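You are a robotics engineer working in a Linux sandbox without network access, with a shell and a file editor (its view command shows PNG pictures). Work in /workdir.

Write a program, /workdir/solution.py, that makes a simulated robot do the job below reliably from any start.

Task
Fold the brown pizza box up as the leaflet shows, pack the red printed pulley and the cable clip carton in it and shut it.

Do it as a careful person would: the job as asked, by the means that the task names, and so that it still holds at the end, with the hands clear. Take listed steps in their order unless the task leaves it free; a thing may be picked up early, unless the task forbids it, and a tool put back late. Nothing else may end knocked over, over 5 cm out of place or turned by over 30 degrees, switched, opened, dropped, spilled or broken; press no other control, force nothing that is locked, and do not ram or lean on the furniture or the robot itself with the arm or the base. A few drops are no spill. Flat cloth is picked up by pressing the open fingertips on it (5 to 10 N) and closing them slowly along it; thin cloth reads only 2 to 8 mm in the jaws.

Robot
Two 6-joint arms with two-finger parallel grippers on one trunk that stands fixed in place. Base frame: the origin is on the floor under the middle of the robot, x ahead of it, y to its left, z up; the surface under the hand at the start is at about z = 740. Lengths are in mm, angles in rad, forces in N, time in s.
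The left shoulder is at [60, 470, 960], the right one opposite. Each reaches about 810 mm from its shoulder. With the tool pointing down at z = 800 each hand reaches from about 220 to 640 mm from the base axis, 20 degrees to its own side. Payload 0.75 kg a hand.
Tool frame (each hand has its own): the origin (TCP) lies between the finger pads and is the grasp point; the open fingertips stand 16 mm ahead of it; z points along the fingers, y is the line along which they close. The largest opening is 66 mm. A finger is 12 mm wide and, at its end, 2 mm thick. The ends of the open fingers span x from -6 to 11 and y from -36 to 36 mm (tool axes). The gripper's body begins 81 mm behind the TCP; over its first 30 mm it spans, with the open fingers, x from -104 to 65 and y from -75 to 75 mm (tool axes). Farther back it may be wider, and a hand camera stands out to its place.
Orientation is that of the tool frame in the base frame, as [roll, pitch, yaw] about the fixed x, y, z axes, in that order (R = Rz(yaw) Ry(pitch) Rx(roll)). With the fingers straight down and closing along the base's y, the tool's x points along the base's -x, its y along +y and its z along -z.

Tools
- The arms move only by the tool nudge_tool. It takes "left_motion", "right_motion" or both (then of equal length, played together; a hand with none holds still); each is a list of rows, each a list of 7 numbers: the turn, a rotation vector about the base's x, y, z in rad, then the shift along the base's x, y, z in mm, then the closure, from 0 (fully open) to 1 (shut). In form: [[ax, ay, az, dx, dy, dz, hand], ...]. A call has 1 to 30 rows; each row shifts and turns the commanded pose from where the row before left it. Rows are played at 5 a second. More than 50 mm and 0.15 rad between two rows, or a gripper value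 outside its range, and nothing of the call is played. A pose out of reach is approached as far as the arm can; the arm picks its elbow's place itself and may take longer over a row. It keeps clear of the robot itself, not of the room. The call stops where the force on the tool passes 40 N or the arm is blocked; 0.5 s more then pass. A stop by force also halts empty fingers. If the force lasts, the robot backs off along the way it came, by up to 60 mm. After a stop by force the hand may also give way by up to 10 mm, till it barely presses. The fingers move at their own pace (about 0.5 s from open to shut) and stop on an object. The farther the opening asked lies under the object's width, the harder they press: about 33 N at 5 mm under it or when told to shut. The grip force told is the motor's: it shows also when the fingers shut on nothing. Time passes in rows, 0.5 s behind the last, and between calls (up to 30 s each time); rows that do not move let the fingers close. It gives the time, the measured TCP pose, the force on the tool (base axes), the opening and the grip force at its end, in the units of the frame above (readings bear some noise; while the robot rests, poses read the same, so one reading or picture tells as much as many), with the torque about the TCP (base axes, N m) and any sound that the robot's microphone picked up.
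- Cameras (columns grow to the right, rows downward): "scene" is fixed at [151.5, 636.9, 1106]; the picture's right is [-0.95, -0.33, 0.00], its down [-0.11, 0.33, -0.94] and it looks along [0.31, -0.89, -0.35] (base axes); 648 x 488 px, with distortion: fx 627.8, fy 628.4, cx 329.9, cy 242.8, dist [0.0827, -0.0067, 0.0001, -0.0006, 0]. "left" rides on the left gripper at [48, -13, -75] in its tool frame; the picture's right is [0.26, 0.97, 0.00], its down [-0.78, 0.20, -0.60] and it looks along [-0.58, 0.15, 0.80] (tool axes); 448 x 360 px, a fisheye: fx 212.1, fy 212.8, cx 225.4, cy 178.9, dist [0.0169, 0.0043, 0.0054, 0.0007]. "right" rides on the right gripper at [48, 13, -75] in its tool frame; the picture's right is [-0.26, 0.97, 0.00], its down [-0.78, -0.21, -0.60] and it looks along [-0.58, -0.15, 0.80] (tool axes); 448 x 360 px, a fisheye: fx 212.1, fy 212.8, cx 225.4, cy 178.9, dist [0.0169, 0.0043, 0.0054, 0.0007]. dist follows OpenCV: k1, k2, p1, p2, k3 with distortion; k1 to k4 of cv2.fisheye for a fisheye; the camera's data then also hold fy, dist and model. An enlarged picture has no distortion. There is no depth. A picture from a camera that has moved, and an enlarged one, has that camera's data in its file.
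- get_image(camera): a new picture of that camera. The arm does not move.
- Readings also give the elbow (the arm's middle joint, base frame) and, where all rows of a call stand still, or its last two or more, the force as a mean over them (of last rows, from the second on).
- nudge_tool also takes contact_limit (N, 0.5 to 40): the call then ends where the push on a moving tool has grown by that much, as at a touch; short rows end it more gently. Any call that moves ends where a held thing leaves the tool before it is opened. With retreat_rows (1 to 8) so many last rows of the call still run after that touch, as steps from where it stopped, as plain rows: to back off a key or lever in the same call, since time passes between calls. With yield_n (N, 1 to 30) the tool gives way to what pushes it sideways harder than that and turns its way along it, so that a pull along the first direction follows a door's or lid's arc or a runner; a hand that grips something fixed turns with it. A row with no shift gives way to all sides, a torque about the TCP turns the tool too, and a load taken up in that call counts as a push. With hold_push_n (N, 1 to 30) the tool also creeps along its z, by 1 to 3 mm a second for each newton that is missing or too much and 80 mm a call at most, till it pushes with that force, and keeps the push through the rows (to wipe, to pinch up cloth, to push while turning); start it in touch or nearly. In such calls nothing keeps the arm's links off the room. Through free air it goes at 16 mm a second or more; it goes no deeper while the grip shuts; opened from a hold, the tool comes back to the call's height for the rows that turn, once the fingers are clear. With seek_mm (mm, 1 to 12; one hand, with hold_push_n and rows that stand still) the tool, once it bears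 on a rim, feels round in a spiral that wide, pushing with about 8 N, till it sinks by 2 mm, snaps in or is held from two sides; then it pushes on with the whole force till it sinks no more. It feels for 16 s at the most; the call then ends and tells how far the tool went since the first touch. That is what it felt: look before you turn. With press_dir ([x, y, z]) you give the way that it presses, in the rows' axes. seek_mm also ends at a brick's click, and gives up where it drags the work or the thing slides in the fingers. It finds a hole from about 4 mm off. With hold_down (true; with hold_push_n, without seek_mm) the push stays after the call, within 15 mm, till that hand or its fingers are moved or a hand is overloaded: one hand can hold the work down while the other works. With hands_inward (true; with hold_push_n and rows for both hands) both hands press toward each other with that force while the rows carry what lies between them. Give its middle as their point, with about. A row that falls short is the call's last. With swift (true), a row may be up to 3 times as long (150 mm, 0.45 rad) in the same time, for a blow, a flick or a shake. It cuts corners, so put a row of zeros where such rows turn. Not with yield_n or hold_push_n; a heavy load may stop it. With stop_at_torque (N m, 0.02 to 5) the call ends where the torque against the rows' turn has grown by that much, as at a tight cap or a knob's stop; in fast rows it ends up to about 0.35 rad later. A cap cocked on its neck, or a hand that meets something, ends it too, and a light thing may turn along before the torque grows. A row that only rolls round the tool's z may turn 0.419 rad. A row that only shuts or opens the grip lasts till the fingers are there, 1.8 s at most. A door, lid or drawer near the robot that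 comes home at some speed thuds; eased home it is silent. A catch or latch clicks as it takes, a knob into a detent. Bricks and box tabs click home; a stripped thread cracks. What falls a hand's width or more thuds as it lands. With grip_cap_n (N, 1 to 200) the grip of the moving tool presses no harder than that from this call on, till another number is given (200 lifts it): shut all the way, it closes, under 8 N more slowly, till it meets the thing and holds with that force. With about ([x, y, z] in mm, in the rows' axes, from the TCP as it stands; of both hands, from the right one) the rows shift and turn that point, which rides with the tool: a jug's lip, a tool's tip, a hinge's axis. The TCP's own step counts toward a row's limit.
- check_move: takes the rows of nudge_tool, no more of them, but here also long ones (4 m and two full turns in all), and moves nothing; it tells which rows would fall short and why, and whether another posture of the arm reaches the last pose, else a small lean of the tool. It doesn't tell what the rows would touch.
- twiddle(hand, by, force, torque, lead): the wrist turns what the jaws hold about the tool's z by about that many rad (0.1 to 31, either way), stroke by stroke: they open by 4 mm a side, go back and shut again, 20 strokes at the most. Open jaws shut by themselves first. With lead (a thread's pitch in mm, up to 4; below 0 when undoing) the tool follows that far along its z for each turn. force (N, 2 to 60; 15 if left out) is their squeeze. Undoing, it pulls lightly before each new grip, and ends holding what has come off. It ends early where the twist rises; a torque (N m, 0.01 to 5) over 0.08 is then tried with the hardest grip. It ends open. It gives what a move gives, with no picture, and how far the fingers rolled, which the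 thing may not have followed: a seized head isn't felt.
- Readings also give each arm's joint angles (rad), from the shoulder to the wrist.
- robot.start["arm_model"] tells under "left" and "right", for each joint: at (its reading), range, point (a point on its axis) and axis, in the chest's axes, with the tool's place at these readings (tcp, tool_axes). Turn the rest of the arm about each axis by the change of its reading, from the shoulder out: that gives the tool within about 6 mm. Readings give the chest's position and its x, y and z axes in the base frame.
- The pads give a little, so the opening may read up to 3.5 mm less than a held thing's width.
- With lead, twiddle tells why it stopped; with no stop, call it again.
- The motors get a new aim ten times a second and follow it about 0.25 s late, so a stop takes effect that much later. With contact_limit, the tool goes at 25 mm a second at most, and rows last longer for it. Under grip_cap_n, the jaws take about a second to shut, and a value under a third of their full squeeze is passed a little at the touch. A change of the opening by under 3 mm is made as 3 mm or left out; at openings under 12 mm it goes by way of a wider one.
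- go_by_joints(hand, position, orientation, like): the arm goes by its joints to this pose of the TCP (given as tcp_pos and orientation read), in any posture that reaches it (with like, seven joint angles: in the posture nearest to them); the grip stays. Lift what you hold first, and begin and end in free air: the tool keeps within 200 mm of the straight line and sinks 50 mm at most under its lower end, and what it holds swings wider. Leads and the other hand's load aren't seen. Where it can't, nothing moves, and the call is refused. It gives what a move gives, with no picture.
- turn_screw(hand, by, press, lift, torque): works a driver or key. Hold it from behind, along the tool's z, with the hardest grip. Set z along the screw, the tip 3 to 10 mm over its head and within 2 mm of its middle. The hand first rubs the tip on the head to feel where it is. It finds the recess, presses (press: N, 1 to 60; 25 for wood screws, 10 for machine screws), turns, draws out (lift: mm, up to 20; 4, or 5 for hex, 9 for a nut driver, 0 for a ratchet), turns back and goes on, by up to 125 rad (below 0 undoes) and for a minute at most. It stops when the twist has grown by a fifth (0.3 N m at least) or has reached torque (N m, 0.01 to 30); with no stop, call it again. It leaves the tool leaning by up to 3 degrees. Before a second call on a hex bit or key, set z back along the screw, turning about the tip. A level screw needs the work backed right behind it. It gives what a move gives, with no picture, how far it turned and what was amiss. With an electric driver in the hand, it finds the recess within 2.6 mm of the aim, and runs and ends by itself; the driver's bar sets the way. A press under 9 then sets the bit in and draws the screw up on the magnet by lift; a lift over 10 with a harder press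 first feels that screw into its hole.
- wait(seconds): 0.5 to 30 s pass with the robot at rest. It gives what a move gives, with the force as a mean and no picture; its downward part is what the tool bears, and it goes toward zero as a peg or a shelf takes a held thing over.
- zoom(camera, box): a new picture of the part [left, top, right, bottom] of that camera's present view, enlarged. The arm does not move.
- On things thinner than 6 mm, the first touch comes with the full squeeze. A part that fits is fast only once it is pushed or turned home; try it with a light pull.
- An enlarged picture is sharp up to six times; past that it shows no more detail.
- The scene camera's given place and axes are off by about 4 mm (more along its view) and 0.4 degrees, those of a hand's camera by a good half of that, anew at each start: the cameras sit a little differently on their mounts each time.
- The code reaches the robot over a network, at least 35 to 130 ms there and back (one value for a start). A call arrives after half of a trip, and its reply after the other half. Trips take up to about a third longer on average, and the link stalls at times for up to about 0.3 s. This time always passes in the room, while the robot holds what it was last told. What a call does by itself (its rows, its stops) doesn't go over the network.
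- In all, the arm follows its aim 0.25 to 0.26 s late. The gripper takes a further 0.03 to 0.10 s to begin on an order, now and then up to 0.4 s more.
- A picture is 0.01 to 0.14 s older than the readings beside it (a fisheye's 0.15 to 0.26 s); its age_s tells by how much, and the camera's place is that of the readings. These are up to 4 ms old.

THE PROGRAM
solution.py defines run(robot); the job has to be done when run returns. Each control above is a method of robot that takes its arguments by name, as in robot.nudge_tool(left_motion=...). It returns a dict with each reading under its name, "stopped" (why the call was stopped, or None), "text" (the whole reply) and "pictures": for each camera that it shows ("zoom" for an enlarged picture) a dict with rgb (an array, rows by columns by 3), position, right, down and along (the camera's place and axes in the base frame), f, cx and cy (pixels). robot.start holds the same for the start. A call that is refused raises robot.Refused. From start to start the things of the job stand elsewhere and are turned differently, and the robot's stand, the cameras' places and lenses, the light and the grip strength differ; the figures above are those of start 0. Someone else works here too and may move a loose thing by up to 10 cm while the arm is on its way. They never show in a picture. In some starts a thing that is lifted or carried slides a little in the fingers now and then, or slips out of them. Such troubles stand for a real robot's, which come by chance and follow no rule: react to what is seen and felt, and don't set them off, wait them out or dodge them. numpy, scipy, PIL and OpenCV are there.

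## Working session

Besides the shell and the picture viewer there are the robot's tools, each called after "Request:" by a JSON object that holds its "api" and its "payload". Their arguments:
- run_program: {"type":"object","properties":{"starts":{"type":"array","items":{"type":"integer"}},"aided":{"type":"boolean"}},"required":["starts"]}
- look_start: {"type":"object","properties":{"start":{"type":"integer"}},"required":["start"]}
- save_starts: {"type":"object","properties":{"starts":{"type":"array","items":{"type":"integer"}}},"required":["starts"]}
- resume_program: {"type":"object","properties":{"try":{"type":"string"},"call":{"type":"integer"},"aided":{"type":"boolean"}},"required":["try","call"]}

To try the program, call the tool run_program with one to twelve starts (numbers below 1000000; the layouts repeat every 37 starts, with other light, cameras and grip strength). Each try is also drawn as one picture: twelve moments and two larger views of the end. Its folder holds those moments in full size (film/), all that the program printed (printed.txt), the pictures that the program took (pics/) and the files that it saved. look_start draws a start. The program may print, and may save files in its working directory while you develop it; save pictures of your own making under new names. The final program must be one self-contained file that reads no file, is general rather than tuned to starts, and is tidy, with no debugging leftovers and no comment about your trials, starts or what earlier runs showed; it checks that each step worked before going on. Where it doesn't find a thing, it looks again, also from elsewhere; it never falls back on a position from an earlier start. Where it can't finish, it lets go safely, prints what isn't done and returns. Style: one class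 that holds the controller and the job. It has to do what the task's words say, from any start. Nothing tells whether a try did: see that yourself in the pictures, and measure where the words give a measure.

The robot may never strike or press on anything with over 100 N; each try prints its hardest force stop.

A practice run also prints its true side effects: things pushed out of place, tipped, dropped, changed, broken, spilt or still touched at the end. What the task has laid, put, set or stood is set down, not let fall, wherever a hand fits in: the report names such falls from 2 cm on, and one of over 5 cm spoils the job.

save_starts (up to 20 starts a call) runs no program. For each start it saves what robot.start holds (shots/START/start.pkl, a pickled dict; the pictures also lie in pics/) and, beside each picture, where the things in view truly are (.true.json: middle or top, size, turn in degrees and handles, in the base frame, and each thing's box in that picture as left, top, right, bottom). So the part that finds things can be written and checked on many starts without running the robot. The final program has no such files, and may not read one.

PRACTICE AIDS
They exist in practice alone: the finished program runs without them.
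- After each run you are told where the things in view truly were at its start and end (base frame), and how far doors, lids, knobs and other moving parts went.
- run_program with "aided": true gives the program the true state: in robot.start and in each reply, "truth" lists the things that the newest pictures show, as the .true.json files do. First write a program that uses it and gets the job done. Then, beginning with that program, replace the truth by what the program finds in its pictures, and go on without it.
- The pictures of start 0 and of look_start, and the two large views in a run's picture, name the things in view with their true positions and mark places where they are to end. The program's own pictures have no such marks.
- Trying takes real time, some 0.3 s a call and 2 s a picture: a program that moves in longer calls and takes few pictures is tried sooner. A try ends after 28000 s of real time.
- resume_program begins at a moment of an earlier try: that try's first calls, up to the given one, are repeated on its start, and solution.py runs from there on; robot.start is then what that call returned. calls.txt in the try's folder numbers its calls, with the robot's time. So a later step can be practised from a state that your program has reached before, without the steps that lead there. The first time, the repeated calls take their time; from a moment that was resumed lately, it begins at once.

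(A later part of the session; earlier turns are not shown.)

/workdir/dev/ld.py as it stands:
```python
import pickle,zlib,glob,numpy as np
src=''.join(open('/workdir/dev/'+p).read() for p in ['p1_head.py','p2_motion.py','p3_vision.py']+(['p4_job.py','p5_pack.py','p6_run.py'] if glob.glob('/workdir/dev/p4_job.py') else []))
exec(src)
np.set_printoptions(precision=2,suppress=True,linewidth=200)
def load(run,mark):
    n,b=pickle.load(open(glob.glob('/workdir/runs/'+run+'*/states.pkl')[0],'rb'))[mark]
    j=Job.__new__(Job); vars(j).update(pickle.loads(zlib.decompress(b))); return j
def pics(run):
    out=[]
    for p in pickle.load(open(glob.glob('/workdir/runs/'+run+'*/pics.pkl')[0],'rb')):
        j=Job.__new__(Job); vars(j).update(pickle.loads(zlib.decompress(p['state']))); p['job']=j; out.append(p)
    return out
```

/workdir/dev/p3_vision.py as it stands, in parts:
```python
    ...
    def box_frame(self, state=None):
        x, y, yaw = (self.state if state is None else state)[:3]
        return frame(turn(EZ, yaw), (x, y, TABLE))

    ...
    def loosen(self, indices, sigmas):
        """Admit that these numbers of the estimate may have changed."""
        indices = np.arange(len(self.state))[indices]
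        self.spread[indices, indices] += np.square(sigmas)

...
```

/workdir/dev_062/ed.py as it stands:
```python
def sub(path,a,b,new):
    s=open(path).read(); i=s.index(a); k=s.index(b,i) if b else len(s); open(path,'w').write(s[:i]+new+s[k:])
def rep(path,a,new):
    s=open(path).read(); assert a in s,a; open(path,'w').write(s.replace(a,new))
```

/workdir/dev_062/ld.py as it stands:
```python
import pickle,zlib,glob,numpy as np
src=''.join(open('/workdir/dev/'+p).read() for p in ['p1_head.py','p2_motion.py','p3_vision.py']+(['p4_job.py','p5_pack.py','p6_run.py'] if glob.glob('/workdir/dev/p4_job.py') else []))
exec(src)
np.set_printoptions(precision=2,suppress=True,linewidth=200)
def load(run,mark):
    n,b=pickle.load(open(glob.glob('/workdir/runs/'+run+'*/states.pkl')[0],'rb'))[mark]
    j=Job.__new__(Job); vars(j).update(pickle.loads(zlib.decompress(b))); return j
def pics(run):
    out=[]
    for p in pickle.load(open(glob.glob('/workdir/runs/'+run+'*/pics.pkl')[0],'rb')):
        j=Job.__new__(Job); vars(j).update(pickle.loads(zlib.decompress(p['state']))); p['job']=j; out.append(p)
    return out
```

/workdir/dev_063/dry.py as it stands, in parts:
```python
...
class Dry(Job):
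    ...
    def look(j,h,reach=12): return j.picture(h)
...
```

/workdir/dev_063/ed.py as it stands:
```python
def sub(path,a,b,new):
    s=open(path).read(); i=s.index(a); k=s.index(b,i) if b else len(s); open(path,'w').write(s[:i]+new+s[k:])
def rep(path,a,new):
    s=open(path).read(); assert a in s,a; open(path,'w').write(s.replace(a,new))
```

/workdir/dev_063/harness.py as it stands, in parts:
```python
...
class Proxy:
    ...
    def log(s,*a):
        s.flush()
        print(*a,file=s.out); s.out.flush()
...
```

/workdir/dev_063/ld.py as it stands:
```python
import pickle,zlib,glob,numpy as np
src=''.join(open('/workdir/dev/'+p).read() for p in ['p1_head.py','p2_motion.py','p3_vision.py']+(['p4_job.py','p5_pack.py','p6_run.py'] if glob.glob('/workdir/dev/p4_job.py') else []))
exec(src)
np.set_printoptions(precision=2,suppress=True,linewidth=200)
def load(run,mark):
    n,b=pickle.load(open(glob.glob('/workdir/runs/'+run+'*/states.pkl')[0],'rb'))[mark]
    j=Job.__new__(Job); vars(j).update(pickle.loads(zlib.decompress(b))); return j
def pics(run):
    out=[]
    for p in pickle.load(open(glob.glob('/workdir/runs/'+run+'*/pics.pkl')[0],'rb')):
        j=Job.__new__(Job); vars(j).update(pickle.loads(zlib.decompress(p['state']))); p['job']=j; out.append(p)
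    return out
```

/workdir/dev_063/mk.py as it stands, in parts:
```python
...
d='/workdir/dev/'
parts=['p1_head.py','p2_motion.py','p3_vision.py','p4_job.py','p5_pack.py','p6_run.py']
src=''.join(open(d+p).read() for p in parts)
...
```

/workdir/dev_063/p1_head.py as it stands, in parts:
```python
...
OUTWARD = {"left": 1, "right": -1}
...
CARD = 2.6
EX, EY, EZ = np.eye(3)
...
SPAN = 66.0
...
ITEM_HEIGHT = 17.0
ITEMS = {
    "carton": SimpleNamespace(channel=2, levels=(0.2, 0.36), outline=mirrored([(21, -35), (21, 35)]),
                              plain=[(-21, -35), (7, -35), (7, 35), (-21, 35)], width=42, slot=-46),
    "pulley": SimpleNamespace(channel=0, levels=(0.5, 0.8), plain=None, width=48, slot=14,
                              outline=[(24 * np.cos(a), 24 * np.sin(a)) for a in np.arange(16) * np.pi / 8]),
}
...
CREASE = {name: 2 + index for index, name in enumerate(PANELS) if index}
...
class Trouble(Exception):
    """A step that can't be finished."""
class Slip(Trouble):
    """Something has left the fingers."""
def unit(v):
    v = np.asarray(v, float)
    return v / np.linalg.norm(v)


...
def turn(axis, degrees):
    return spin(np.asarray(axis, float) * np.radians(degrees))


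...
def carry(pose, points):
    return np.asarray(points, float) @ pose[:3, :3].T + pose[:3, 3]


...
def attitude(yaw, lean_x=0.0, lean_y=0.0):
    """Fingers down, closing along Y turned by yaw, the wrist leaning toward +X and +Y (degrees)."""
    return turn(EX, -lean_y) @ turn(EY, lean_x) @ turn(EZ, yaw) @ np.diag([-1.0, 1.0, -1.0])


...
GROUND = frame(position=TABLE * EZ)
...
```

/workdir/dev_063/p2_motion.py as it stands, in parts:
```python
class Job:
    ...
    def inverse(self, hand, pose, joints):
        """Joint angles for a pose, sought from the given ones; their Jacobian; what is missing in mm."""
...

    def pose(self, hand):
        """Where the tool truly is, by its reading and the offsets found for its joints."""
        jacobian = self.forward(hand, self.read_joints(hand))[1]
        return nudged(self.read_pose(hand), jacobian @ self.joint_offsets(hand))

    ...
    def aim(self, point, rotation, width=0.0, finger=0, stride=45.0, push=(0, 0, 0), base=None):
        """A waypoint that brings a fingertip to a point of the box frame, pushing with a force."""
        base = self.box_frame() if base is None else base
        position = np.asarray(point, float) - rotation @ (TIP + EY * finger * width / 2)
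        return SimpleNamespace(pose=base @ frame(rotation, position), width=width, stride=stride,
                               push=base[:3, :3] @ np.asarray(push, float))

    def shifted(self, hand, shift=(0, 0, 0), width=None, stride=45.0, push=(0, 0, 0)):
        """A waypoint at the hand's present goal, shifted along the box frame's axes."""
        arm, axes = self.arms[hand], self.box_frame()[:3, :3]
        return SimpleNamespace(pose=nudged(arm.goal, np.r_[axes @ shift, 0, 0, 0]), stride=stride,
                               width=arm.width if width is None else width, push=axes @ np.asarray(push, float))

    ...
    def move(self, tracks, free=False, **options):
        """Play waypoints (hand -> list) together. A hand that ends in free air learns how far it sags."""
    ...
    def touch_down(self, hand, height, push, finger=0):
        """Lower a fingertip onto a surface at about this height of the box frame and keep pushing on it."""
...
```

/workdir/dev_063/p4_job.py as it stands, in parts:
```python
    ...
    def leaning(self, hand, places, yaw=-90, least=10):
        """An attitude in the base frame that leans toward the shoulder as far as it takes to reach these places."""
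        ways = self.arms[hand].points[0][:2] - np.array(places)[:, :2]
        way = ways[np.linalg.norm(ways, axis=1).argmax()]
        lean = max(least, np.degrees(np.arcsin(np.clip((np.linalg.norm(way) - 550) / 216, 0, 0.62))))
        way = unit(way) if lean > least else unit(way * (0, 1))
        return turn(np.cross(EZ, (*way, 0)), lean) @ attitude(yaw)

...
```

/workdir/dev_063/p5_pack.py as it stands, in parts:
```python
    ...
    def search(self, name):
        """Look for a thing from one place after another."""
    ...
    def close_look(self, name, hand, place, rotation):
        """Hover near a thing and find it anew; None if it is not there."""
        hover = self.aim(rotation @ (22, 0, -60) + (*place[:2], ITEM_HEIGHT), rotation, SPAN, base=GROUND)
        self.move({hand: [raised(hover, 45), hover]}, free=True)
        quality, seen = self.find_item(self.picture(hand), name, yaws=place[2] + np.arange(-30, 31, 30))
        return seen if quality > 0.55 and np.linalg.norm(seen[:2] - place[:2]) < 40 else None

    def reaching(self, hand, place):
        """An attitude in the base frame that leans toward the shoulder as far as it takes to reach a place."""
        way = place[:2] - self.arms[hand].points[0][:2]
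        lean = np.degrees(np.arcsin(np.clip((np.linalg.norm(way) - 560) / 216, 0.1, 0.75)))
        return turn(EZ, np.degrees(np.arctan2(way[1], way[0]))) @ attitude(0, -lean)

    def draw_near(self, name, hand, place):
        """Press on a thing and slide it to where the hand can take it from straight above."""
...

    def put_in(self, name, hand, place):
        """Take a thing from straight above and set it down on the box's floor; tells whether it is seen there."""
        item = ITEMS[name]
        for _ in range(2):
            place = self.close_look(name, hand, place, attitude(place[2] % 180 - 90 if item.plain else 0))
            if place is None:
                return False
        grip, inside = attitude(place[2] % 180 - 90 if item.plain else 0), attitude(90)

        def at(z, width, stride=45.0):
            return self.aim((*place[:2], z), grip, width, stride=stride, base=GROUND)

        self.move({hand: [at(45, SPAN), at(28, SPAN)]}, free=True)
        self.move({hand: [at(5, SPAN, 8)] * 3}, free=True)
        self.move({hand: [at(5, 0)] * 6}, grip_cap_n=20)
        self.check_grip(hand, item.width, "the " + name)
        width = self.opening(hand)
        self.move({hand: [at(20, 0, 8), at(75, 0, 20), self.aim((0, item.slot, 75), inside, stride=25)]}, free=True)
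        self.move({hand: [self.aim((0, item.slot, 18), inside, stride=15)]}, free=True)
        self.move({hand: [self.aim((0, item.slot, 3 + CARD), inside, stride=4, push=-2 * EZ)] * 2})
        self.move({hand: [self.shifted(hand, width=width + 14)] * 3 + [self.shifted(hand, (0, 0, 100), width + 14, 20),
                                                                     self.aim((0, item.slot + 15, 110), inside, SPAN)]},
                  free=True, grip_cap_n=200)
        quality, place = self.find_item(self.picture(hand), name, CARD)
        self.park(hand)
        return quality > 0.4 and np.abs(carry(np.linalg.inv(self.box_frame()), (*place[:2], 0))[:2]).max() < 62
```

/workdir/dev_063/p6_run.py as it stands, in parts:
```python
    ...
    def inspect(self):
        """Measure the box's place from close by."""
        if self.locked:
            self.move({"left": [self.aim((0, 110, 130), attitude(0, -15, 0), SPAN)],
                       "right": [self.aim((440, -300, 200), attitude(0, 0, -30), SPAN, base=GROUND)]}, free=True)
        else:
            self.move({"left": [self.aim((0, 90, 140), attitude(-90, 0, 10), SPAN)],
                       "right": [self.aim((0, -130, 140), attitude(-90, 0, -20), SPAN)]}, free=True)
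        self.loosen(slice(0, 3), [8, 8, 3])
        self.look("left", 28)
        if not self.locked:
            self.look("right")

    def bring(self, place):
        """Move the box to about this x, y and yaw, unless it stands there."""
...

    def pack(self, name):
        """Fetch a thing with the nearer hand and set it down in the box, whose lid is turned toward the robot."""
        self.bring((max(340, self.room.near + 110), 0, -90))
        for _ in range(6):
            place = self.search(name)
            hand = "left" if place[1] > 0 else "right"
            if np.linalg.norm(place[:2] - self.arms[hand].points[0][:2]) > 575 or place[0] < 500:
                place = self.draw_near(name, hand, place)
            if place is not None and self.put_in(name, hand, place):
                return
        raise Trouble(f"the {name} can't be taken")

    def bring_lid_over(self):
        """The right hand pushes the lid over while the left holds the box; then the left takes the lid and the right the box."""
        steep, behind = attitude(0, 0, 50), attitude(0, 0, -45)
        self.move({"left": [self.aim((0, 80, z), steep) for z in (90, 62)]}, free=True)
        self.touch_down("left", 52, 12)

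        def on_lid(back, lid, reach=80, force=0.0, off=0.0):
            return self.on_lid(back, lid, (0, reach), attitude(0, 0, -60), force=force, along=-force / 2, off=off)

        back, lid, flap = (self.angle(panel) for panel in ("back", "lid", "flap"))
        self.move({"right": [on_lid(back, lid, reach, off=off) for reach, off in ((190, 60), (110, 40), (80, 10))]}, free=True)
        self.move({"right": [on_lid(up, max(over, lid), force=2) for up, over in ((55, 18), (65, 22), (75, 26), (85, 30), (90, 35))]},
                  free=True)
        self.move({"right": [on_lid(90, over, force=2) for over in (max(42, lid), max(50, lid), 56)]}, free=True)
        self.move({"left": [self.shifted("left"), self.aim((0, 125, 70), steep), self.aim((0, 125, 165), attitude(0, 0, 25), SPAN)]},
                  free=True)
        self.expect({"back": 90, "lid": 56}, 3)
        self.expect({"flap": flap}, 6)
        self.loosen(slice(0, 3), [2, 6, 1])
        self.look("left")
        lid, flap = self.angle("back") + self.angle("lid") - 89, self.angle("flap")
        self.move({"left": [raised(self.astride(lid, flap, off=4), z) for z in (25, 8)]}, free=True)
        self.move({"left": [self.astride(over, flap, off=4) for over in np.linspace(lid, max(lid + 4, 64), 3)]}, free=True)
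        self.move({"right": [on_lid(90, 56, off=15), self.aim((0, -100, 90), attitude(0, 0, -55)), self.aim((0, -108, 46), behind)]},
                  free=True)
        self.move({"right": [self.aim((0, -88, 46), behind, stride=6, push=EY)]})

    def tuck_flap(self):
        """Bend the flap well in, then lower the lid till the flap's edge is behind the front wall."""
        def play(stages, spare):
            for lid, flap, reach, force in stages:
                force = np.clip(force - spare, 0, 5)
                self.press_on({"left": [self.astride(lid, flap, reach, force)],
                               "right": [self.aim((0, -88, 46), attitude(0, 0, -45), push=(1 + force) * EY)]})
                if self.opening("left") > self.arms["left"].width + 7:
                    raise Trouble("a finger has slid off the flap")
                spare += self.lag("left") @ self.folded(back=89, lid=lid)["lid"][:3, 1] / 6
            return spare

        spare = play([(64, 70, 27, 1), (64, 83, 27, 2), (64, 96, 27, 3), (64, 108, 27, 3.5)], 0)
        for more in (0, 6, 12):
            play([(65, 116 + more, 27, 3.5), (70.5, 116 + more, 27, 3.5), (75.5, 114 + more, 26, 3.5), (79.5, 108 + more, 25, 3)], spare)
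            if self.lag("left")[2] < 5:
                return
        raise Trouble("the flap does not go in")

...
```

View /tmp/m.png

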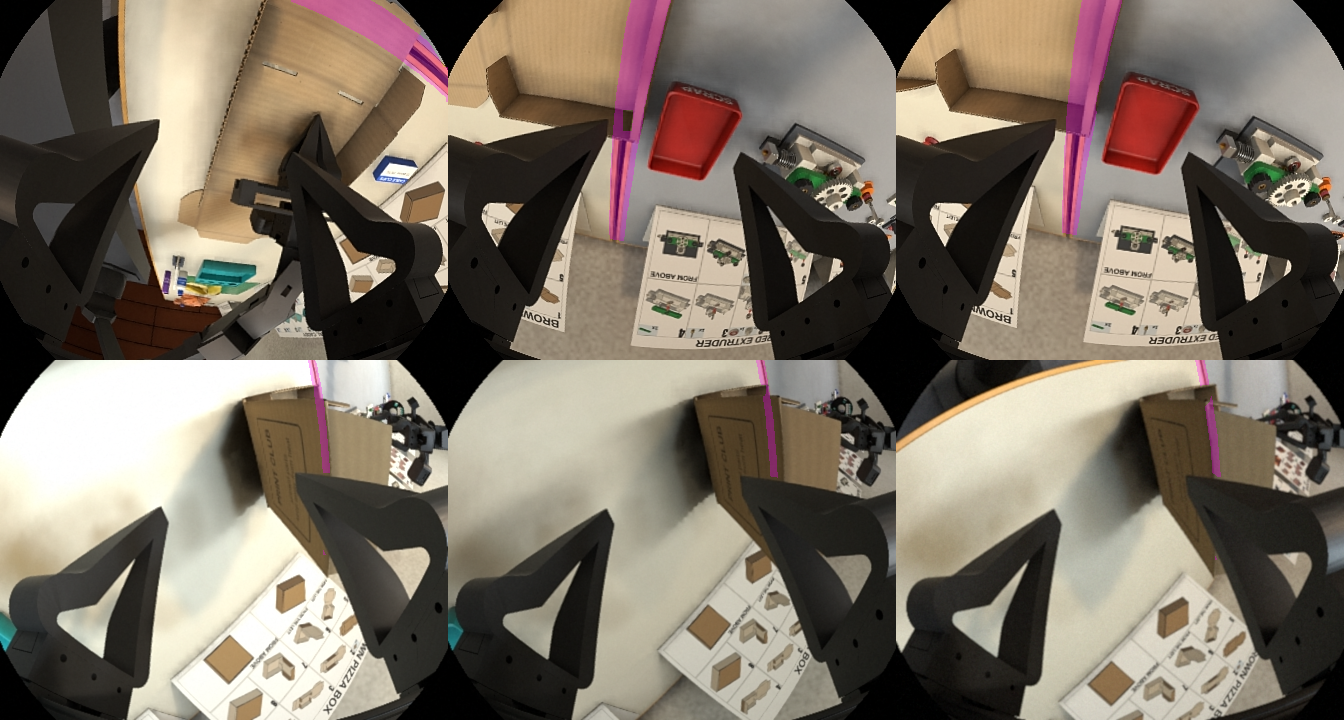

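```bash
cd /workdir; tail -22 runs/063_start43/log.txt | cut -c1-330; echo; tail -12 runs/063_start41/log.txt | cut -c1-330; cat dev/dry.py | head -70
```

```text
#421 667s L tip[-2.4 53.8 82. ] lag[-2.4 -4.2  3. ] F[1.3 0.1 3.1] w28 R tip[ -2.8 -84.3  45.8] lag[-2.7  3.7 -0.2] F[-1.4 -4.2  1.8] w0 box[375 72 741] 0 nFE=89.6 fFE=89.6 nBE=93.7 fBE=93.8 FW=89.4 WT=88.5 IW=90.7 BW=90.6 LID=71.8 nW=102.4 fW=100.4 FL=134.3
#422 668s L tip[-1.9 57.4 72.7] lag[-2.  -3.6  3.5] F[-0.4  0.4  2.7] w28 R tip[ -3.7 -83.9  45.7] lag[-3.5  4.1 -0.3] F[-2.2 -3.   1.5] w0 box[375 72 741] 0 nFE=89.6 fFE=89.6 nBE=93.7 fBE=93.8 FW=89.4 WT=88.5 IW=90.7 BW=90.6 LID=76.1 nW=102.4 fW=100.4 FL=132.1
#423 669s L tip[-1.  64.  68.5] lag[-0.9 -1.2  0.8] F[-0.3 -0.1 -0.1] w35 R tip[ -4.2 -83.8  45.5] lag[-4.   4.3 -0.5] F[-1.8 -1.1  1.2] w0 box[376 73 741] -1 nFE=89.6 fFE=89.6 nBE=93.7 fBE=93.8 FW=89.4 WT=88.5 IW=90.7 BW=90.6 LID=77.8 nW=102.4 fW=100.4 FL=110.6
#424 670s L tip[-1.5 72.3 67.5] lag[-1.4 -0.7  0.9] F[-3.2  1.7  1.5] w44 R tip[ -3.8 -83.8  45.5] lag[-3.6  4.3 -0.5] F[-1.2 -2.3  0.8] w0 box[377 73 741] -1 nFE=89.6 fFE=89.6 nBE=93.7 fBE=93.8 FW=89.4 WT=88.5 IW=90.7 BW=90.2 LID=80.7 nW=102.3 fW=100.4 FL=95.7
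#425 672s L tip[-1.4 73.2 68.8] lag[-1.4 -0.4 -0.2] F[-3.1  3.   1.2] w40 R tip[ -3.7 -83.8  45.5] lag[-3.5  4.3 -0.5] F[-2.  -1.4  0.7] w0 box[377 73 741] -1 nFE=89.6 fFE=89.6 nBE=93.7 fBE=93.8 FW=89.4 WT=88.5 IW=90.7 BW=89.4 LID=83.8 nW=102.3 fW=100.4 FL=94.0
#426 672s L tip[-0.1 71.8 60.9] lag[-0.   2.4 -0.7] F[-3.4  4.3  1.9] w30 box[377 74 741] -1 nFE=89.6 fFE=89.6 nBE=93.7 fBE=93.8 FW=89.4 WT=88.5 IW=90.7 BW=89.2 LID=87.6 nW=102.3 fW=100.4 FL=91.7
#427 674s L tip[-0.3 72.  52.8] lag[-0.4  2.2 -1.3] F[-1.   1.   1.5] w30 box[377 74 741] -1 nFE=89.6 fFE=89.6 nBE=93.8 fBE=93.9 FW=89.4 WT=88.5 IW=90.7 BW=89.3 LID=90.7 nW=102.3 fW=100.4 FL=89.3
#428 680s L tip[-0.6 72.2 52.5] lag[-0.6  2.4 -1.6] F[-0.   0.3  5. ] w30 R tip[ -3.2 -83.7  45.2] lag[-3.   4.4 -0.7] F[-0.9 -0.5  0.7] w0 box[377 74 741] -1 nFE=89.6 fFE=89.6 nBE=93.8 fBE=93.9 FW=89.4 WT=88.5 IW=90.7 BW=89.3 LID=90.8 nW=102.3 fW=100.4 FL=89.2
#429 683s L tip[  1.8 170.7 203.3] lag[1.7 0.8 3.2] F[ 3.2 -2.1 -1. ] w66 R tip[   2.3 -230.9  121.6] lag[ 2.4 -0.8  1.7] F[ 4.1  2.  -2.6] w66 box[377 74 741] -1 nFE=89.6 fFE=89.6 nBE=92.6 fBE=92.5 FW=89.4 WT=88.5 IW=90.7 BW=87.7 LID=91.0 fW=100.4 FL=88.5
#430 684s box[377 74 741] -1 nFE=89.6 fFE=89.6 nBE=92.6 fBE=92.5 FW=89.4 WT=88.5 IW=90.7 BW=87.7 LID=91.0 nW=102.3 FL=88.5
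#431 pic left box[377 74 741] -1 nFE=89.6 fFE=89.6 nBE=92.6 fBE=92.5 FW=89.4 WT=88.5 IW=90.7 BW=87.7 LID=91.0 nW=102.3 FL=88.5
#432 pic right box[377 74 741] -1 nFE=89.6 fFE=89.6 nBE=92.6 fBE=92.5 FW=89.4 WT=88.5 IW=90.7 BW=87.7 LID=91.0 nW=102.3 FL=88.5
  fit l 0.98 [379.4  68.8  -0.5] FW=89 WT=83 IW=97 BW=89 LID=93 FL=88 nS=91 nFE=89 nBE=95 nW=106 fS=90 fFE=89 fBE=97 fW=104
  fit r 0.78 [380.1  70.5  -0.3] FW=89 WT=83 IW=97 BW=90 LID=92 FL=88 nS=91 nFE=89 nBE=95 nW=106 fS=90 fFE=89 fBE=97 fW=104
  fit l 0.96 [379.3  69.   -0.4] FW=89 WT=83 IW=97 BW=89 LID=87 FL=85 nS=91 nFE=89 nBE=95 nW=106 fS=90 fFE=89 fBE=97 fW=104
  fit r 0.62 [379.5  68.5  -0.3] FW=89 WT=83 IW=97 BW=89 LID=88 FL=84 nS=91 nFE=89 nBE=95 nW=106 fS=90 fFE=89 fBE=97 fW=104
  fit l 0.72 [379.1  68.8  -0.5] FW=89 WT=83 IW=97 BW=58 LID=43 FL=68 nS=91 nFE=89 nBE=95 nW=106 fS=90 fFE=89 fBE=97 fW=104
  fit r 0.0 [379.1  68.8  -0.5] FW=89 WT=83 IW=97 BW=58 LID=43 FL=68 nS=91 nFE=89 nBE=95 nW=106 fS=90 fFE=89 fBE=97 fW=104
  fit l 0.74 [379.1  68.8  -0.4] FW=89 WT=83 IW=97 BW=51 LID=52 FL=55 nS=91 nFE=89 nBE=95 nW=106 fS=90 fFE=89 fBE=97 fW=104
  fit r 0.0 [379.1  68.8  -0.4] FW=89 WT=83 IW=97 BW=51 LID=52 FL=55 nS=91 nFE=89 nBE=95 nW=106 fS=90 fFE=89 fBE=97 fW=104
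  judged 0 cover 0.71
== mark end call 432

#457 pic left box[381 70 741] 0 nFE=89.6 fFE=89.6 nBE=89.8 fBE=89.8 FW=89.5 WT=81.2 IW=97.9 BW=87.6 LID=92.3 fW=99.5 FL=87.4
#458 pic right box[381 70 741] 0 nFE=89.6 fFE=89.6 nBE=89.8 fBE=89.8 FW=89.5 WT=81.2 IW=97.9 BW=87.6 LID=92.3 fW=99.5 FL=87.4
  fit l 0.95 [383.6  71.8   0.5] FW=89 WT=83 IW=97 BW=90 LID=93 FL=88 nS=90 nFE=89 nBE=92 nW=108 fS=90 fFE=90 fBE=94 fW=103
  fit r 0.94 [385.4  75.8   0.4] FW=89 WT=83 IW=97 BW=91 LID=92 FL=88 nS=90 nFE=89 nBE=92 nW=107 fS=90 fFE=90 fBE=94 fW=103
  fit l 0.96 [383.4  72.2   0.6] FW=89 WT=83 IW=97 BW=90 LID=86 FL=85 nS=90 nFE=89 nBE=92 nW=108 fS=90 fFE=90 fBE=94 fW=103
  fit r 0.87 [384.1  76.4  -0.4] FW=89 WT=83 IW=97 BW=92 LID=86 FL=87 nS=90 nFE=89 nBE=92 nW=107 fS=90 fFE=90 fBE=94 fW=104
  fit l 0.69 [383.7  72.    0.5] FW=89 WT=83 IW=97 BW=56 LID=41 FL=67 nS=90 nFE=89 nBE=92 nW=108 fS=90 fFE=90 fBE=94 fW=103
  fit r 0.54 [383.7  72.    0.5] FW=89 WT=83 IW=97 BW=56 LID=41 FL=67 nS=90 nFE=89 nBE=92 nW=108 fS=90 fFE=90 fBE=94 fW=103
  fit l 0.73 [383.7  72.    0.5] FW=89 WT=83 IW=97 BW=50 LID=50 FL=54 nS=90 nFE=89 nBE=92 nW=108 fS=90 fFE=90 fBE=94 fW=103
  fit r 0.58 [380.6  74.7  -0.3] FW=89 WT=83 IW=97 BW=64 LID=41 FL=50 nS=90 nFE=89 nBE=92 nW=108 fS=90 fFE=90 fBE=94 fW=103
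  judged 0 cover 0.67
== mark end call 458
#!/usr/bin/env python3
# dry run with ideal arms and stubbed senses: exceptions, reach, joint limits, hand-to-hand gaps
import sys
from col import *
GAP='g' in sys.argv[1:]
class Mock:
    class Refused(Exception): pass
    def __init__(s): s.start=pickle.load(open('/workdir/shots/2/start.pkl','rb')); s.n=0; s.t=0; s.notes={}
    def reply(s):
        r=dict(s.j.reading); r.update(stopped=None,text='click' if s.cap==8 else ''); return r
    def wait(s,seconds): assert .5<=seconds<=30; s.n+=1; s.t+=seconds; return s.reply()
    cap=200
    def nudge_tool(s,left_motion=None,right_motion=None,grip_cap_n=None):
        s.n+=1; s.cap=grip_cap_n or s.cap; r=s.reply(); rows={'left':left_motion,'right':right_motion}; N=len(left_motion or right_motion); s.t+=.2*N+.6
        assert 1<=N<=30
        for i in range(N):
            for h in HANDS:
                if not rows[h]: continue
                row=np.array(rows[h][i]); assert np.linalg.norm(row[:3])<=.15 and np.linalg.norm(row[3:6])<=50 and 0<=row[6]<=1,row
                s.cmd[h]=nudged(s.cmd[h],np.r_[row[3:6],row[:3]]); s.w[h]=66*(1-row[6])
                s.q[h],_,miss=s.j.inverse(h,s.cmd[h],s.q[h]); lim=s.j.arms[h].limits
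                m=min((s.q[h]-lim[:,0]).min(),(lim[:,1]-s.q[h]).min())
                if miss>1 or m<.04: s.note(h+' limit',m if miss<1 else -miss,s.q[h].round(2))
                reach=np.linalg.norm(carry(s.cmd[h],(0,0,-200))-(60,470*OUTWARD[h],960))
                if reach>592: s.note(h+' reach',-round(reach),'')
            if GAP and (i%2 or i==N-1):
                P={h:{k:carry(s.cmd[h],v[::3]) for k,v in hand_parts(h,s.w[h]).items()} for h in HANDS}
                if np.linalg.norm(s.cmd['left'][:3,3]-s.cmd['right'][:3,3])<330:
                    g=gap(P['left'],P['right'])
                    if g[0]<22: s.note('gap',g[0],g[1:])
        for h in HANDS:
            r[h+'_tcp_pos']=s.cmd[h][:3,3].copy(); r[h+'_orientation']=Rotation.from_matrix(s.cmd[h][:3,:3]).as_euler('xyz')
            q=np.zeros(7); q[JOINTS]=s.q[h]; r[h+'_joint angles']=q; r[h+'_gripper_width']=max(s.w[h],s.held[h]); r[h+'_force']=np.array([0,0,s.fz[h]])
        return r
    def note(s,k,v,x):
        import traceback
        where='/'.join(f.name for f in traceback.extract_stack() if f.filename=='<string>' and f.name not in('move','attempt'))
        k=(where,k)
        if k not in s.notes or v<s.notes[k][0]: s.notes[k]=(v,x)
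class Dry(Job):
    def learn_sag(j,h): pass
    def picture(j,h): j.robot.n+=1; return SimpleNamespace(hand=h)
    def look(j,h,reach=12): return j.picture(h)
    def judge(j,views,guesses,yaws=()): j.expect(guesses[0],1); return 0
    def read_crease(j,v,p,lo,hi): return j.angle(p)
    def measure_room(j,v): return j.given
    def check_grip(j,h,w,t): j.robot.held[h]=w if 'wall' in t and h=='right' else 0; j.reading[h+'_gripper_width']=w
    def lag(j,h): return np.zeros(3)
    def touch_down(j,h,height,push,finger=0):
        j.move({h:[j.shifted(h,(0,0,height+3-j.tip(h,finger)[2]))]}); j.move({h:[j.shifted(h,push=-push*EZ)]}); return height+3
    def hold(j,h,point,rot):
        j.move({h:[j.aim((*point,z),rot) for z in(75,6)]}); j.bearing=-24*EZ; j.move({h:[j.shifted(h,push=j.bearing)]}); j.robot.held[h]=0
    def find_item(j,v,name,floor=0.,yaws=()):
        if floor: return 1,np.r_[j.state[:2],0]
        return 1,j.items[name].copy()
    def draw_near(j,name,h,place):
        j.items[name]=Job.draw_near(j,name,h,place); return j.items[name]
    def bend(j,panel,*a): Job.bend(j,panel,*a)
CASES=[((387,10,13),(200,206,-472),((587,59,10),(596,-76,0))),((439,204,-7),(230,406,-272),((635,-68,69),(644,136,0))),((337,-21,-7),(200,256,-422),((531,-121,119),(610,10,0))),((424,-28,40),(230,206,-472),((660,-200,156),(646,230,0)))]
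for box,room,items in CASES[:2] if GAP else CASES:
    R=Mock(); j=Dry(R); R.j=j; R.cmd={h:j.read_pose(h) for h in HANDS}; R.q={h:j.read_joints(h) for h in HANDS}; R.w={h:66 for h in HANDS}; R.held={h:0 for h in HANDS}; R.fz={h:9 for h in HANDS}
    j.state[:3]=box; j.given=SimpleNamespace(near=room[0],left=room[1],right=room[2]); j.items=dict(carton=np.array(items[0],float),pulley=np.array(items[1],float))
    for what,*step in j.steps():
        try: j.attempt(*step)
        except Trouble as t: print('FAILED',what,t); break
        if 'lock' in what: R.held['right']=0; j.reading['right_gripper_width']=30
    print(box,'calls',R.n,'time %.0f'%R.t)
    for k,v in R.notes.items(): print('   ',*k,np.round(v[0],2),v[1])
```

```bash
cd /workdir/dev; cat > t27.py <<'E'
import glob,re,sys
for run in sorted(glob.glob('/workdir/runs/%s_start*'%sys.argv[1])):
    L=open(run+'/log.txt').read()
    if '== mark s13' not in L: continue
    L=L[L.index('== mark s13'):]
    g=lambda k:[float(x) for x in re.findall(r' %s=([-\d.]+)'%k,L)]
    lines=[l for l in L.split('\n') if ' FL=' in l and l.startswith('#')]
    f=lambda l,k:float((re.findall(r' %s=([-\d.]+)'%k,l) or [0])[0])
    seq=[(f(l,'LID'),f(l,'FL')) for l in lines if 58<f(l,'LID')<86]
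    print(run[-11:],'FL0',f(lines[0],'FL'),'end',f(lines[-1],'BW'),f(lines[-1],'LID'),'WT',g('WT')[0],' '.join('%.0f/%.0f'%s for s in seq))
E
python3 t27.py 063; python3 t27.py 062
```

```text
063_start11 FL0 61.9 end 87.5 92.1 WT 82.4 58/62 62/62 62/62 62/62 64/69 64/87 64/104 64/117 63/124 68/125 72/125 77/122 79/99 81/95 85/92
063_start12 FL0 55.0 end 87.5 92.3 WT 82.0 62/55 62/55 62/55 65/68 65/84 65/101 65/116 63/124 68/125 72/124 77/122 79/99 82/93
063_start15 FL0 56.7 end 87.5 92.5 WT 82.0 63/57 63/57 63/57 65/68 65/83 65/102 64/116 63/121 68/125 72/125 73/127 77/126 79/103 83/92
063_start17 FL0 56.2 end 87.5 92.4 WT 88.1 62/56 62/56 62/56 64/66 64/86 64/102 64/116 65/125 68/124 72/125 76/122 78/104 80/95 84/92
063_start37 FL0 58.6 end 87.6 92.1 WT 82.3 59/59 62/59 63/59 63/59 64/69 64/86 63/104 63/118 62/125 67/126 72/128 76/125 78/103 80/95 84/92
063_start38 FL0 56.2 end 87.5 92.5 WT 82.4 63/56 63/56 63/56 64/70 66/83 65/103 65/119 63/122 68/124 72/124 76/120 78/101 80/95 84/92
063_start39 FL0 59.3 end 87.8 92.4 WT 81.8 63/61 63/61 63/61 65/75 64/93 65/111 64/121 63/130 69/132 73/133 77/130 79/107 80/95 84/94
063_start40 FL0 59.1 end 87.4 92.1 WT 83.4 62/59 62/59 62/59 64/67 65/83 65/101 64/116 66/126 68/125 72/123 77/120 79/98 82/94
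063_start41 FL0 59.2 end 87.6 92.3 WT 80.7 58/59 62/59 62/59 62/59 64/68 64/81 63/97 63/112 63/120 68/120 72/118 76/115 78/96 82/94 86/91
063_start43 FL0 59.9 end 87.7 91.0 WT 81.1 61/60 61/60 61/60 64/73 64/92 65/107 65/122 63/131 67/135 72/134 76/132 78/111 81/96 84/94
062_start10 FL0 60.3 end 87.6 92.4 WT 82.9 59/60 63/60 63/60 63/60 64/70 64/87 64/104 64/118 63/126 68/127 72/127 77/124 78/105 82/95 86/92
062_start12 FL0 55.3 end 53.0 57.0 WT 82.5 63/55 63/55 63/55 65/76 65/98 63/121 61/147 65/147 70/145 58/152 64/86 63/86 63/86 63/86 65/86 65/86 64/86 63/86 64/95 64/109 63/121 64/129 69/130 74/130 78/127 80/104 81/96 84/94 59/90 59/90 59/90 59/90 60/90 60/90 60/90 60/90
062_start13 FL0 51.8 end 87.5 92.3 WT 81.7 59/52 59/52 59/52 59/52 62/52 62/52 62/52 64/67 64/84 64/100 64/112 64/120 68/118 73/116 78/112 78/96 81/94
062_start14 FL0 58.7 end 87.5 92.1 WT 82.0 61/59 64/59 64/59 64/59 64/73 64/91 65/105 65/120 64/124 68/125 72/125 77/121 79/102 83/93
062_start16 FL0 57.1 end 87.6 93.0 WT 81.9 63/57 63/57 63/57 65/67 66/84 66/100 66/115 65/123 70/124 74/127 78/123 80/102 84/92
062_start18 FL0 60.5 end 87.5 92.1 WT 80.6 63/60 63/60 63/60 64/67 63/83 63/100 63/112 64/121 67/123 71/123 75/120 78/100 80/95 85/92
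062_start19 FL0 51.0 end 87.5 92.3 WT 81.5 62/51 63/51 62/51 65/63 66/81 66/95 67/107 68/116 73/117 77/120 80/112 79/96 80/95 86/91
```

```bash
cd /workdir/dev; python3 - <<'E'
from ed import *
P='p6_run.py'
rep(P,'''self.aim((0, 110, 130), attitude(0, -15, 0), SPAN)],''','''self.aim((-45, 75, 140), attitude(0, -5, 0), SPAN)],''')
rep(P,'''            self.look("right")
            self.look("left")
            self.doubts = [{"back"''','''            self.loosen([CREASE["back"], CREASE["lid"]], [3, 3])
            self.look("left")
            self.doubts = [{"back"''')
rep(P,'''(64, 96, 27, 3), (64, 108, 27, 3.5)], 0)''','''(64, 95, 27, 3), (64, 106, 27, 3.5)], 0)''')
rep(P,'''play([(65, 116 + more, 27, 3.5), (70.5, 116 + more, 27, 3.5), (75.5, 114 + more, 26, 3.5), (79.5, 108 + more, 25, 3)], spare)''',
'''play([(65, 113 + more, 27, 3.5), (70.5, 113 + more, 27, 3.5), (75.5, 112 + more, 26, 3.5), (79.5, 107 + more, 25, 3)], spare)''')
sub(P,'    def pack(self','    def bring_lid_over','''    def pack(self, name):
        """Fetch a thing with the nearer hand and set it down in the box, whose lid is turned toward the robot."""
        self.bring((max(340, self.room.near + 110), 0, -90))
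        for _ in range(6):
            place = self.search(name)
            hand = "left" if place[1] > 0 else "right"
            if self.in_box(place):
                place = self.draw(name, hand, place, carry(self.box_frame(), (0, max(0, ITEMS[name].slot), 0))[:2])
            elif np.linalg.norm(self.to_shoulder(hand, place)) > 575 or place[0] < 500:
                place = self.draw(name, hand, place, np.array([512, OUTWARD[hand] * max(140, abs(place[1]))]))
            if place is not None and self.put_in(name, hand, place):
                return
        raise Trouble(f"the {name} can't be taken")

''')
P='p5_pack.py'
sub(P,'    def reaching(self','    def put_in','''    def in_box(self, place):
        return np.abs(carry(np.linalg.inv(self.box_frame()), (*place[:2], 0))[:2]).max() < 75

    def reaching(self, hand, place):
        """An attitude in the base frame that leans toward the shoulder as far as it takes to reach a place."""
        way = -self.to_shoulder(hand, place)
        lean = np.degrees(np.arcsin(np.clip((np.linalg.norm(way) - 560) / 216, 0.1, 0.84)))
        return turn(EZ, np.degrees(np.arctan2(way[1], way[0]))) @ attitude(0, -lean)

    def draw(self, name, hand, place, target):
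        """Press on a thing and slide it to a target at which the hand can take it from straight above."""
        way = self.to_shoulder(hand, place)
        place = self.close_look(name, hand, place, self.reaching(hand, place[:2] + 45 * unit(way)))
        if place is None:
            return None
        off_middle = unit(way) * np.clip(np.linalg.norm(way) - 725, 0, 13)
        path = np.linspace(place[:2], target, int(np.linalg.norm(target - place[:2]) / 10) + 2) + off_middle
        first, pull = self.reaching(hand, path[0]), np.r_[2 * unit(target - place[:2]), -6]
        top = ITEM_HEIGHT + CARD * self.in_box(place)
        self.move({hand: [self.aim((*path[0], top + z), first, base=GROUND) for z in (28, 10)]}, free=True)
        height, track = self.touch_down(hand, top, 6), []
        for point in path[1:]:
            rotation = self.reaching(hand, point)
            z = height + 5 * (abs(rotation[2, 0]) - abs(first[2, 0]))
            track.append(self.aim((*point, z), rotation, push=pull, base=GROUND))
        self.move({hand: track + [self.aim((*path[-1], z + up), rotation, push=-down * EZ, base=GROUND)
                                  for up, down in ((0, 4), (6, 0), (60, 0))]})
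        return np.r_[target, place[2]]

''')
rep(P,'''            return self.aim((*place[:2], z), grip, width, stride=stride, base=GROUND)''','''            return self.aim((*place[:2], z + CARD * self.in_box(place)), grip, width, stride=stride, base=GROUND)''')
rep(P,'''quality > 0.4 and np.abs(carry(np.linalg.inv(self.box_frame()), (*place[:2], 0))[:2]).max() < 62''','''quality > 0.4 and self.in_box(place)''')
rep('p2_motion.py','''    def pose(self, hand):''','''    def to_shoulder(self, hand, place):
        """The level way from a place in the base frame to a hand's shoulder."""
        return self.arms[hand].points[0][:2] - np.asarray(place)[..., :2]

    def pose(self, hand):''')
rep('p4_job.py','''ways = self.arms[hand].points[0][:2] - np.array(places)[:, :2]''','''ways = self.to_shoulder(hand, places)''')
rep('dry.py','''    def draw_near(j,name,h,place):
        j.items[name]=Job.draw_near(j,name,h,place); return j.items[name]''','''    def draw(j,name,h,place,target):
        j.items[name]=Job.draw(j,name,h,place,target); return j.items[name]''')
rep('dry.py','''((660,-200,156),(646,230,0)))]''','''((660,-200,156),(646,230,0))),((387,10,13),(200,206,-472),((661,10,10),(672,-2,0))),((387,10,13),(200,206,-472),((300,40,50),(395,-50,0)))]''')
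E
cat full.py; time python3 dry.py
```

```text
CALL_LIMIT=900; SIM_LIMIT=950
FIRST=globals().get('FIRST',0); LAST=globals().get('LAST',99)
def instrument(j,P):
    import builtins
    AB=lambda n:{v:k for k,v in NAMES.items()}[n]
    fit0=Job.fit_box
    def fit_box(self,view,reach=12):
        P.flush()
        sh=fit0(self,view,reach); P.log('  fit',view.hand[0],round(sh,2),self.state[:3],' '.join('%s=%.0f'%(AB(k),self.angle(k)) for k in CREASE if abs(self.angle(k))>1.5)); return sh
    Job.fit_box=fit_box
    g0=Job.gauge
    def gauge(self,view,panel,angles):
        r=g0(self,view,panel,angles); P.log('  gauge',AB(panel),round(r[0]),round(r[1],2)); return r
    Job.gauge=gauge
    f0=Job.find_item
    def find_item(self,view,name,floor=0.,**k):
        r=f0(self,view,name,floor,**k); t=[t for k,t in P.truth.items() if k in('cable clip carton','red printed pulley') and name in k]
        P.log('  item',name,round(r[0],2),r[1],t and (t[0]['centre'],t[0]['yaw'],t[0]['tilt'])); return r
    Job.find_item=find_item
    t0=Job.touch_down
    def touch_down(self,hand,height,push,finger=0):
        z=t0(self,hand,height,push,finger); P.log('  touch',hand[0],'err %.1f'%(z-height-abs(self.arms[hand].goal[2,0])*8.5)); return z
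    Job.touch_down=touch_down
    c0=Job.judge
    def judge(self,views,guesses,yaws=()):
        P.flush()
        r=c0(self,views,guesses,yaws); P.log('  judged',r,'cover %.2f'%self.coverage(views)(self.state[:3])); return r
    Job.judge=judge
    m0=Job.move
    def move(self,*a,**k):
        try: return m0(self,*a,**k)
        finally: P.flush()
    Job.move=move
    if globals().get('DBG'):
        p0=Job.press_on
        def press_on(self,tracks):
            p0(self,tracks); self.picture('left')
        Job.press_on=press_on
    globals()['print']=lambda *a,**k: builtins.print(*a,**k) if k else (P.log('!! TROUBLE',*a),builtins.print(*a))
def experiment(j,P):
    instrument(j,P)
    if not RESUME:
        for h in HANDS: j.fit_fingers(j.prepared(h,j.reading['pictures'][h]))
    for k,(what,*step) in enumerate(j.steps()):
        if k<(RESUME[2] if RESUME else 0) or k>LAST: continue
        P.mark('s%d'%k); P.log('== step',k,what)
        j.attempt(*step)
        if k==0: P.log('== room',j.room)
    P.mark('end')
(387, 10, 13) calls 327 time 523
(439, 204, -7) calls 327 time 524
(337, -21, -7) calls 327 time 521
(424, -28, 40) calls 327 time 527
pack carton: the left hand can't reach [642.  25. 779.]
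pack carton: the left hand can't reach [642.  25. 779.]
pack carton: the left hand can't reach [642.  25. 779.]
pack carton: the left hand can't reach [642.  25. 779.]
FAILED pack the carton the left hand can't reach [642.  25. 779.]
(387, 10, 13) calls 310 time 481
(387, 10, 13) calls 327 time 518
real	0m17.568s
user	0m17.176s
sys	0m0.109s
```

```bash
cd /workdir/dev; cat > t28.py <<'E'
from ld import *
j=load('063_start44','s11'); h='left'; arm=j.arms[h]; print(arm.limits.T, arm.points[0])
for z in (17,27,45):
  for lean in (40,45,50,55,60,65):
    q=arm.home.copy(); best=None
    for d in range(600,800,3):
        way=unit([600,-460]); p=arm.points[0][:2]+d*way
        R=turn(EZ,np.degrees(np.arctan2(way[1],way[0])))@attitude(0,-lean)
        for _ in range(3): q,_,miss=j.inverse(h,j.aim((*p,z),R,base=GROUND).pose,q)
        ok=miss<3 and (q>=arm.limits[:,0]).all() and (q<=arm.limits[:,1]).all()
        if ok: best=(best[0] if best else d,d,q.copy())
        elif best: print(z,lean,best,'then',q,round(miss,1)); break
E
python3 t28.py
```

```text
[[-3.05 -1.82  0.03 -3.05  0.1  -3.05]
 [ 3.05  1.22  3.11  3.05  2.2   3.05]] [ 60. 470. 912.]
17 40 (603, 726, array([ 0.65,  1.22,  0.63, -0.  ,  0.59, -0.  ])) then [ 0.65  1.24  0.58 -0.    0.62 -0.  ] 0.0
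17 45 (654, 735, array([ 0.65,  1.21,  0.69, -0.  ,  0.45, -0.  ])) then [ 0.65  1.23  0.65 -0.    0.48 -0.  ] 0.0
17 50 (699, 744, array([ 0.65,  1.22,  0.73, -0.  ,  0.33, -0.  ])) then [ 0.65  1.24  0.69 -0.    0.35 -0.  ] 0.0
17 55 (735, 750, array([ 0.65,  1.22,  0.77, -0.  ,  0.19, -0.  ])) then [ 0.65  1.24  0.74 -0.    0.21 -0.  ] 0.0
27 40 (600, 729, array([ 0.65,  1.22,  0.59, -0.  ,  0.63, -0.  ])) then [ 0.65  1.25  0.54 -0.    0.66 -0.  ] 0.0
27 45 (648, 738, array([ 0.65,  1.21,  0.66, -0.  ,  0.49, -0.  ])) then [ 0.65  1.23  0.62 -0.    0.51 -0.  ] 0.0
27 50 (693, 747, array([ 0.65,  1.21,  0.7 , -0.  ,  0.36, -0.  ])) then [ 0.65  1.23  0.66 -0.    0.38 -0.  ] 0.0
27 55 (732, 753, array([ 0.65,  1.21,  0.75, -0.  ,  0.22, -0.  ])) then [ 0.65  1.23  0.72 -0.    0.24 -0.  ] 0.0
45 40 (600, 732, array([ 0.65,  1.21,  0.55, -0.  ,  0.68, -0.  ])) then [ 0.65  1.24  0.49 -0.    0.72 -0.  ] 0.0
45 45 (636, 744, array([ 0.65,  1.22,  0.58, -0.  ,  0.56, -0.  ])) then [ 0.65  1.24  0.52 -0.    0.59 -0.  ] 0.0
45 50 (687, 753, array([ 0.65,  1.21,  0.63, -0.  ,  0.42, -0.  ])) then [ 0.65  1.24  0.59 -0.    0.45 -0.  ] 0.0
45 55 (726, 759, array([ 0.65,  1.21,  0.7 , -0.  ,  0.27, -0.  ])) then [ 0.65  1.23  0.66 -0.    0.3  -0.  ] 0.0
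45 60 (759, 765, array([ 0.65,  1.22,  0.74, -0.  ,  0.14, -0.  ])) then [ 0.65  1.23  0.7  -0.    0.16 -0.  ] 0.0
```

```bash
cd /workdir/dev; python3 - <<'E'
from ed import *
P='p5_pack.py'
rep(P,'''lean = np.degrees(np.arcsin(np.clip((np.linalg.norm(way) - 560) / 216, 0.1, 0.84)))''','''lean = np.interp(np.linalg.norm(way), [580, 720, 748], [6, 44, 54])''')
rep(P,'''np.clip(np.linalg.norm(way) - 725, 0, 13)''','''np.clip(np.linalg.norm(way) - 730, 0, 17)''')
rep('dry.py','(672,-2,0)','(668,-2,0)')
E
python3 dry.py; cat mk.py
```

```text
(387, 10, 13) calls 327 time 524
(439, 204, -7) calls 327 time 524
(337, -21, -7) calls 327 time 521
(424, -28, 40) calls 327 time 527
(387, 10, 13) calls 327 time 527
    pack/draw left limit 0.02 [ 0.66  1.2   0.81 -0.    0.27  0.  ]
    pack/draw right limit -0.01 [ 0.66  1.24  0.76 -0.    0.24  0.  ]
(387, 10, 13) calls 327 time 518
#!/usr/bin/env python3
# usage: mk.py experiment.py [run_prefix[,run_prefix..] mark]
import sys,pickle,base64,os,glob
d='/workdir/dev/'
parts=['p1_head.py','p2_motion.py','p3_vision.py','p4_job.py','p5_pack.py','p6_run.py']
src=''.join(open(d+p).read() for p in parts)
res={}
if len(sys.argv)>2:
    for pre in sys.argv[2].split(','):
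        for f in sorted(glob.glob('/workdir/runs/'+pre+'*/states.pkl')):
            S=pickle.load(open(f,'rb'))
            if sys.argv[3] not in S: continue
            n,b=S[sys.argv[3]]; name=f.split('/')[-2]
            res[int(name.split('start')[1].split('_')[0])]=(n,base64.b64encode(b).decode(),int(sys.argv[3][1:]) if sys.argv[3][1:].isdigit() else 0); print('resume',name,'call',n)
src+='\nRESUMES=%r\nCALL_LIMIT=400\nSIM_LIMIT=700\n'%(res,)+open(d+'harness.py').read()+'RESUME=RESUMES.get(START) if len(RESUMES)!=1 else list(RESUMES.values())[0]\n'+''.join('%s=%s\n'%(k,os.environ[k]) for k in('LAST','DBG','TRIES') if k in os.environ)+open(d+sys.argv[1]).read()
compile(src,'s','exec'); open('/workdir/solution.py','w').write(src)
```

```bash
cd /workdir/dev; python3 - <<'E'
from ed import *
rep('mk.py',"('LAST','DBG','TRIES')","('LAST','DBG','TRIES','DROP')")
rep('full.py',"    globals()['print']=","""    if globals().get('DROP'):
        cg0=Job.check_grip; todo={'the carton':(45,-45,20),'the pulley':(-50,50,0)}
        def check_grip(self,hand,width,thing):
            cg0(self,hand,width,thing)
            if thing in todo:
                x,y,yaw=todo.pop(thing)
                self.move({hand:[self.shifted(hand,(0,0,70),stride=15),self.aim((x,y,75),attitude(90+yaw),stride=25)]})
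                self.move({hand:[self.shifted(hand,width=66)]*3})
                raise Slip('dropped on purpose')
        Job.check_grip=check_grip
    globals()['print']=""")
E
./mk.py full.py 063_start44 s11
```

```text
resume 063_start44 call 307
```

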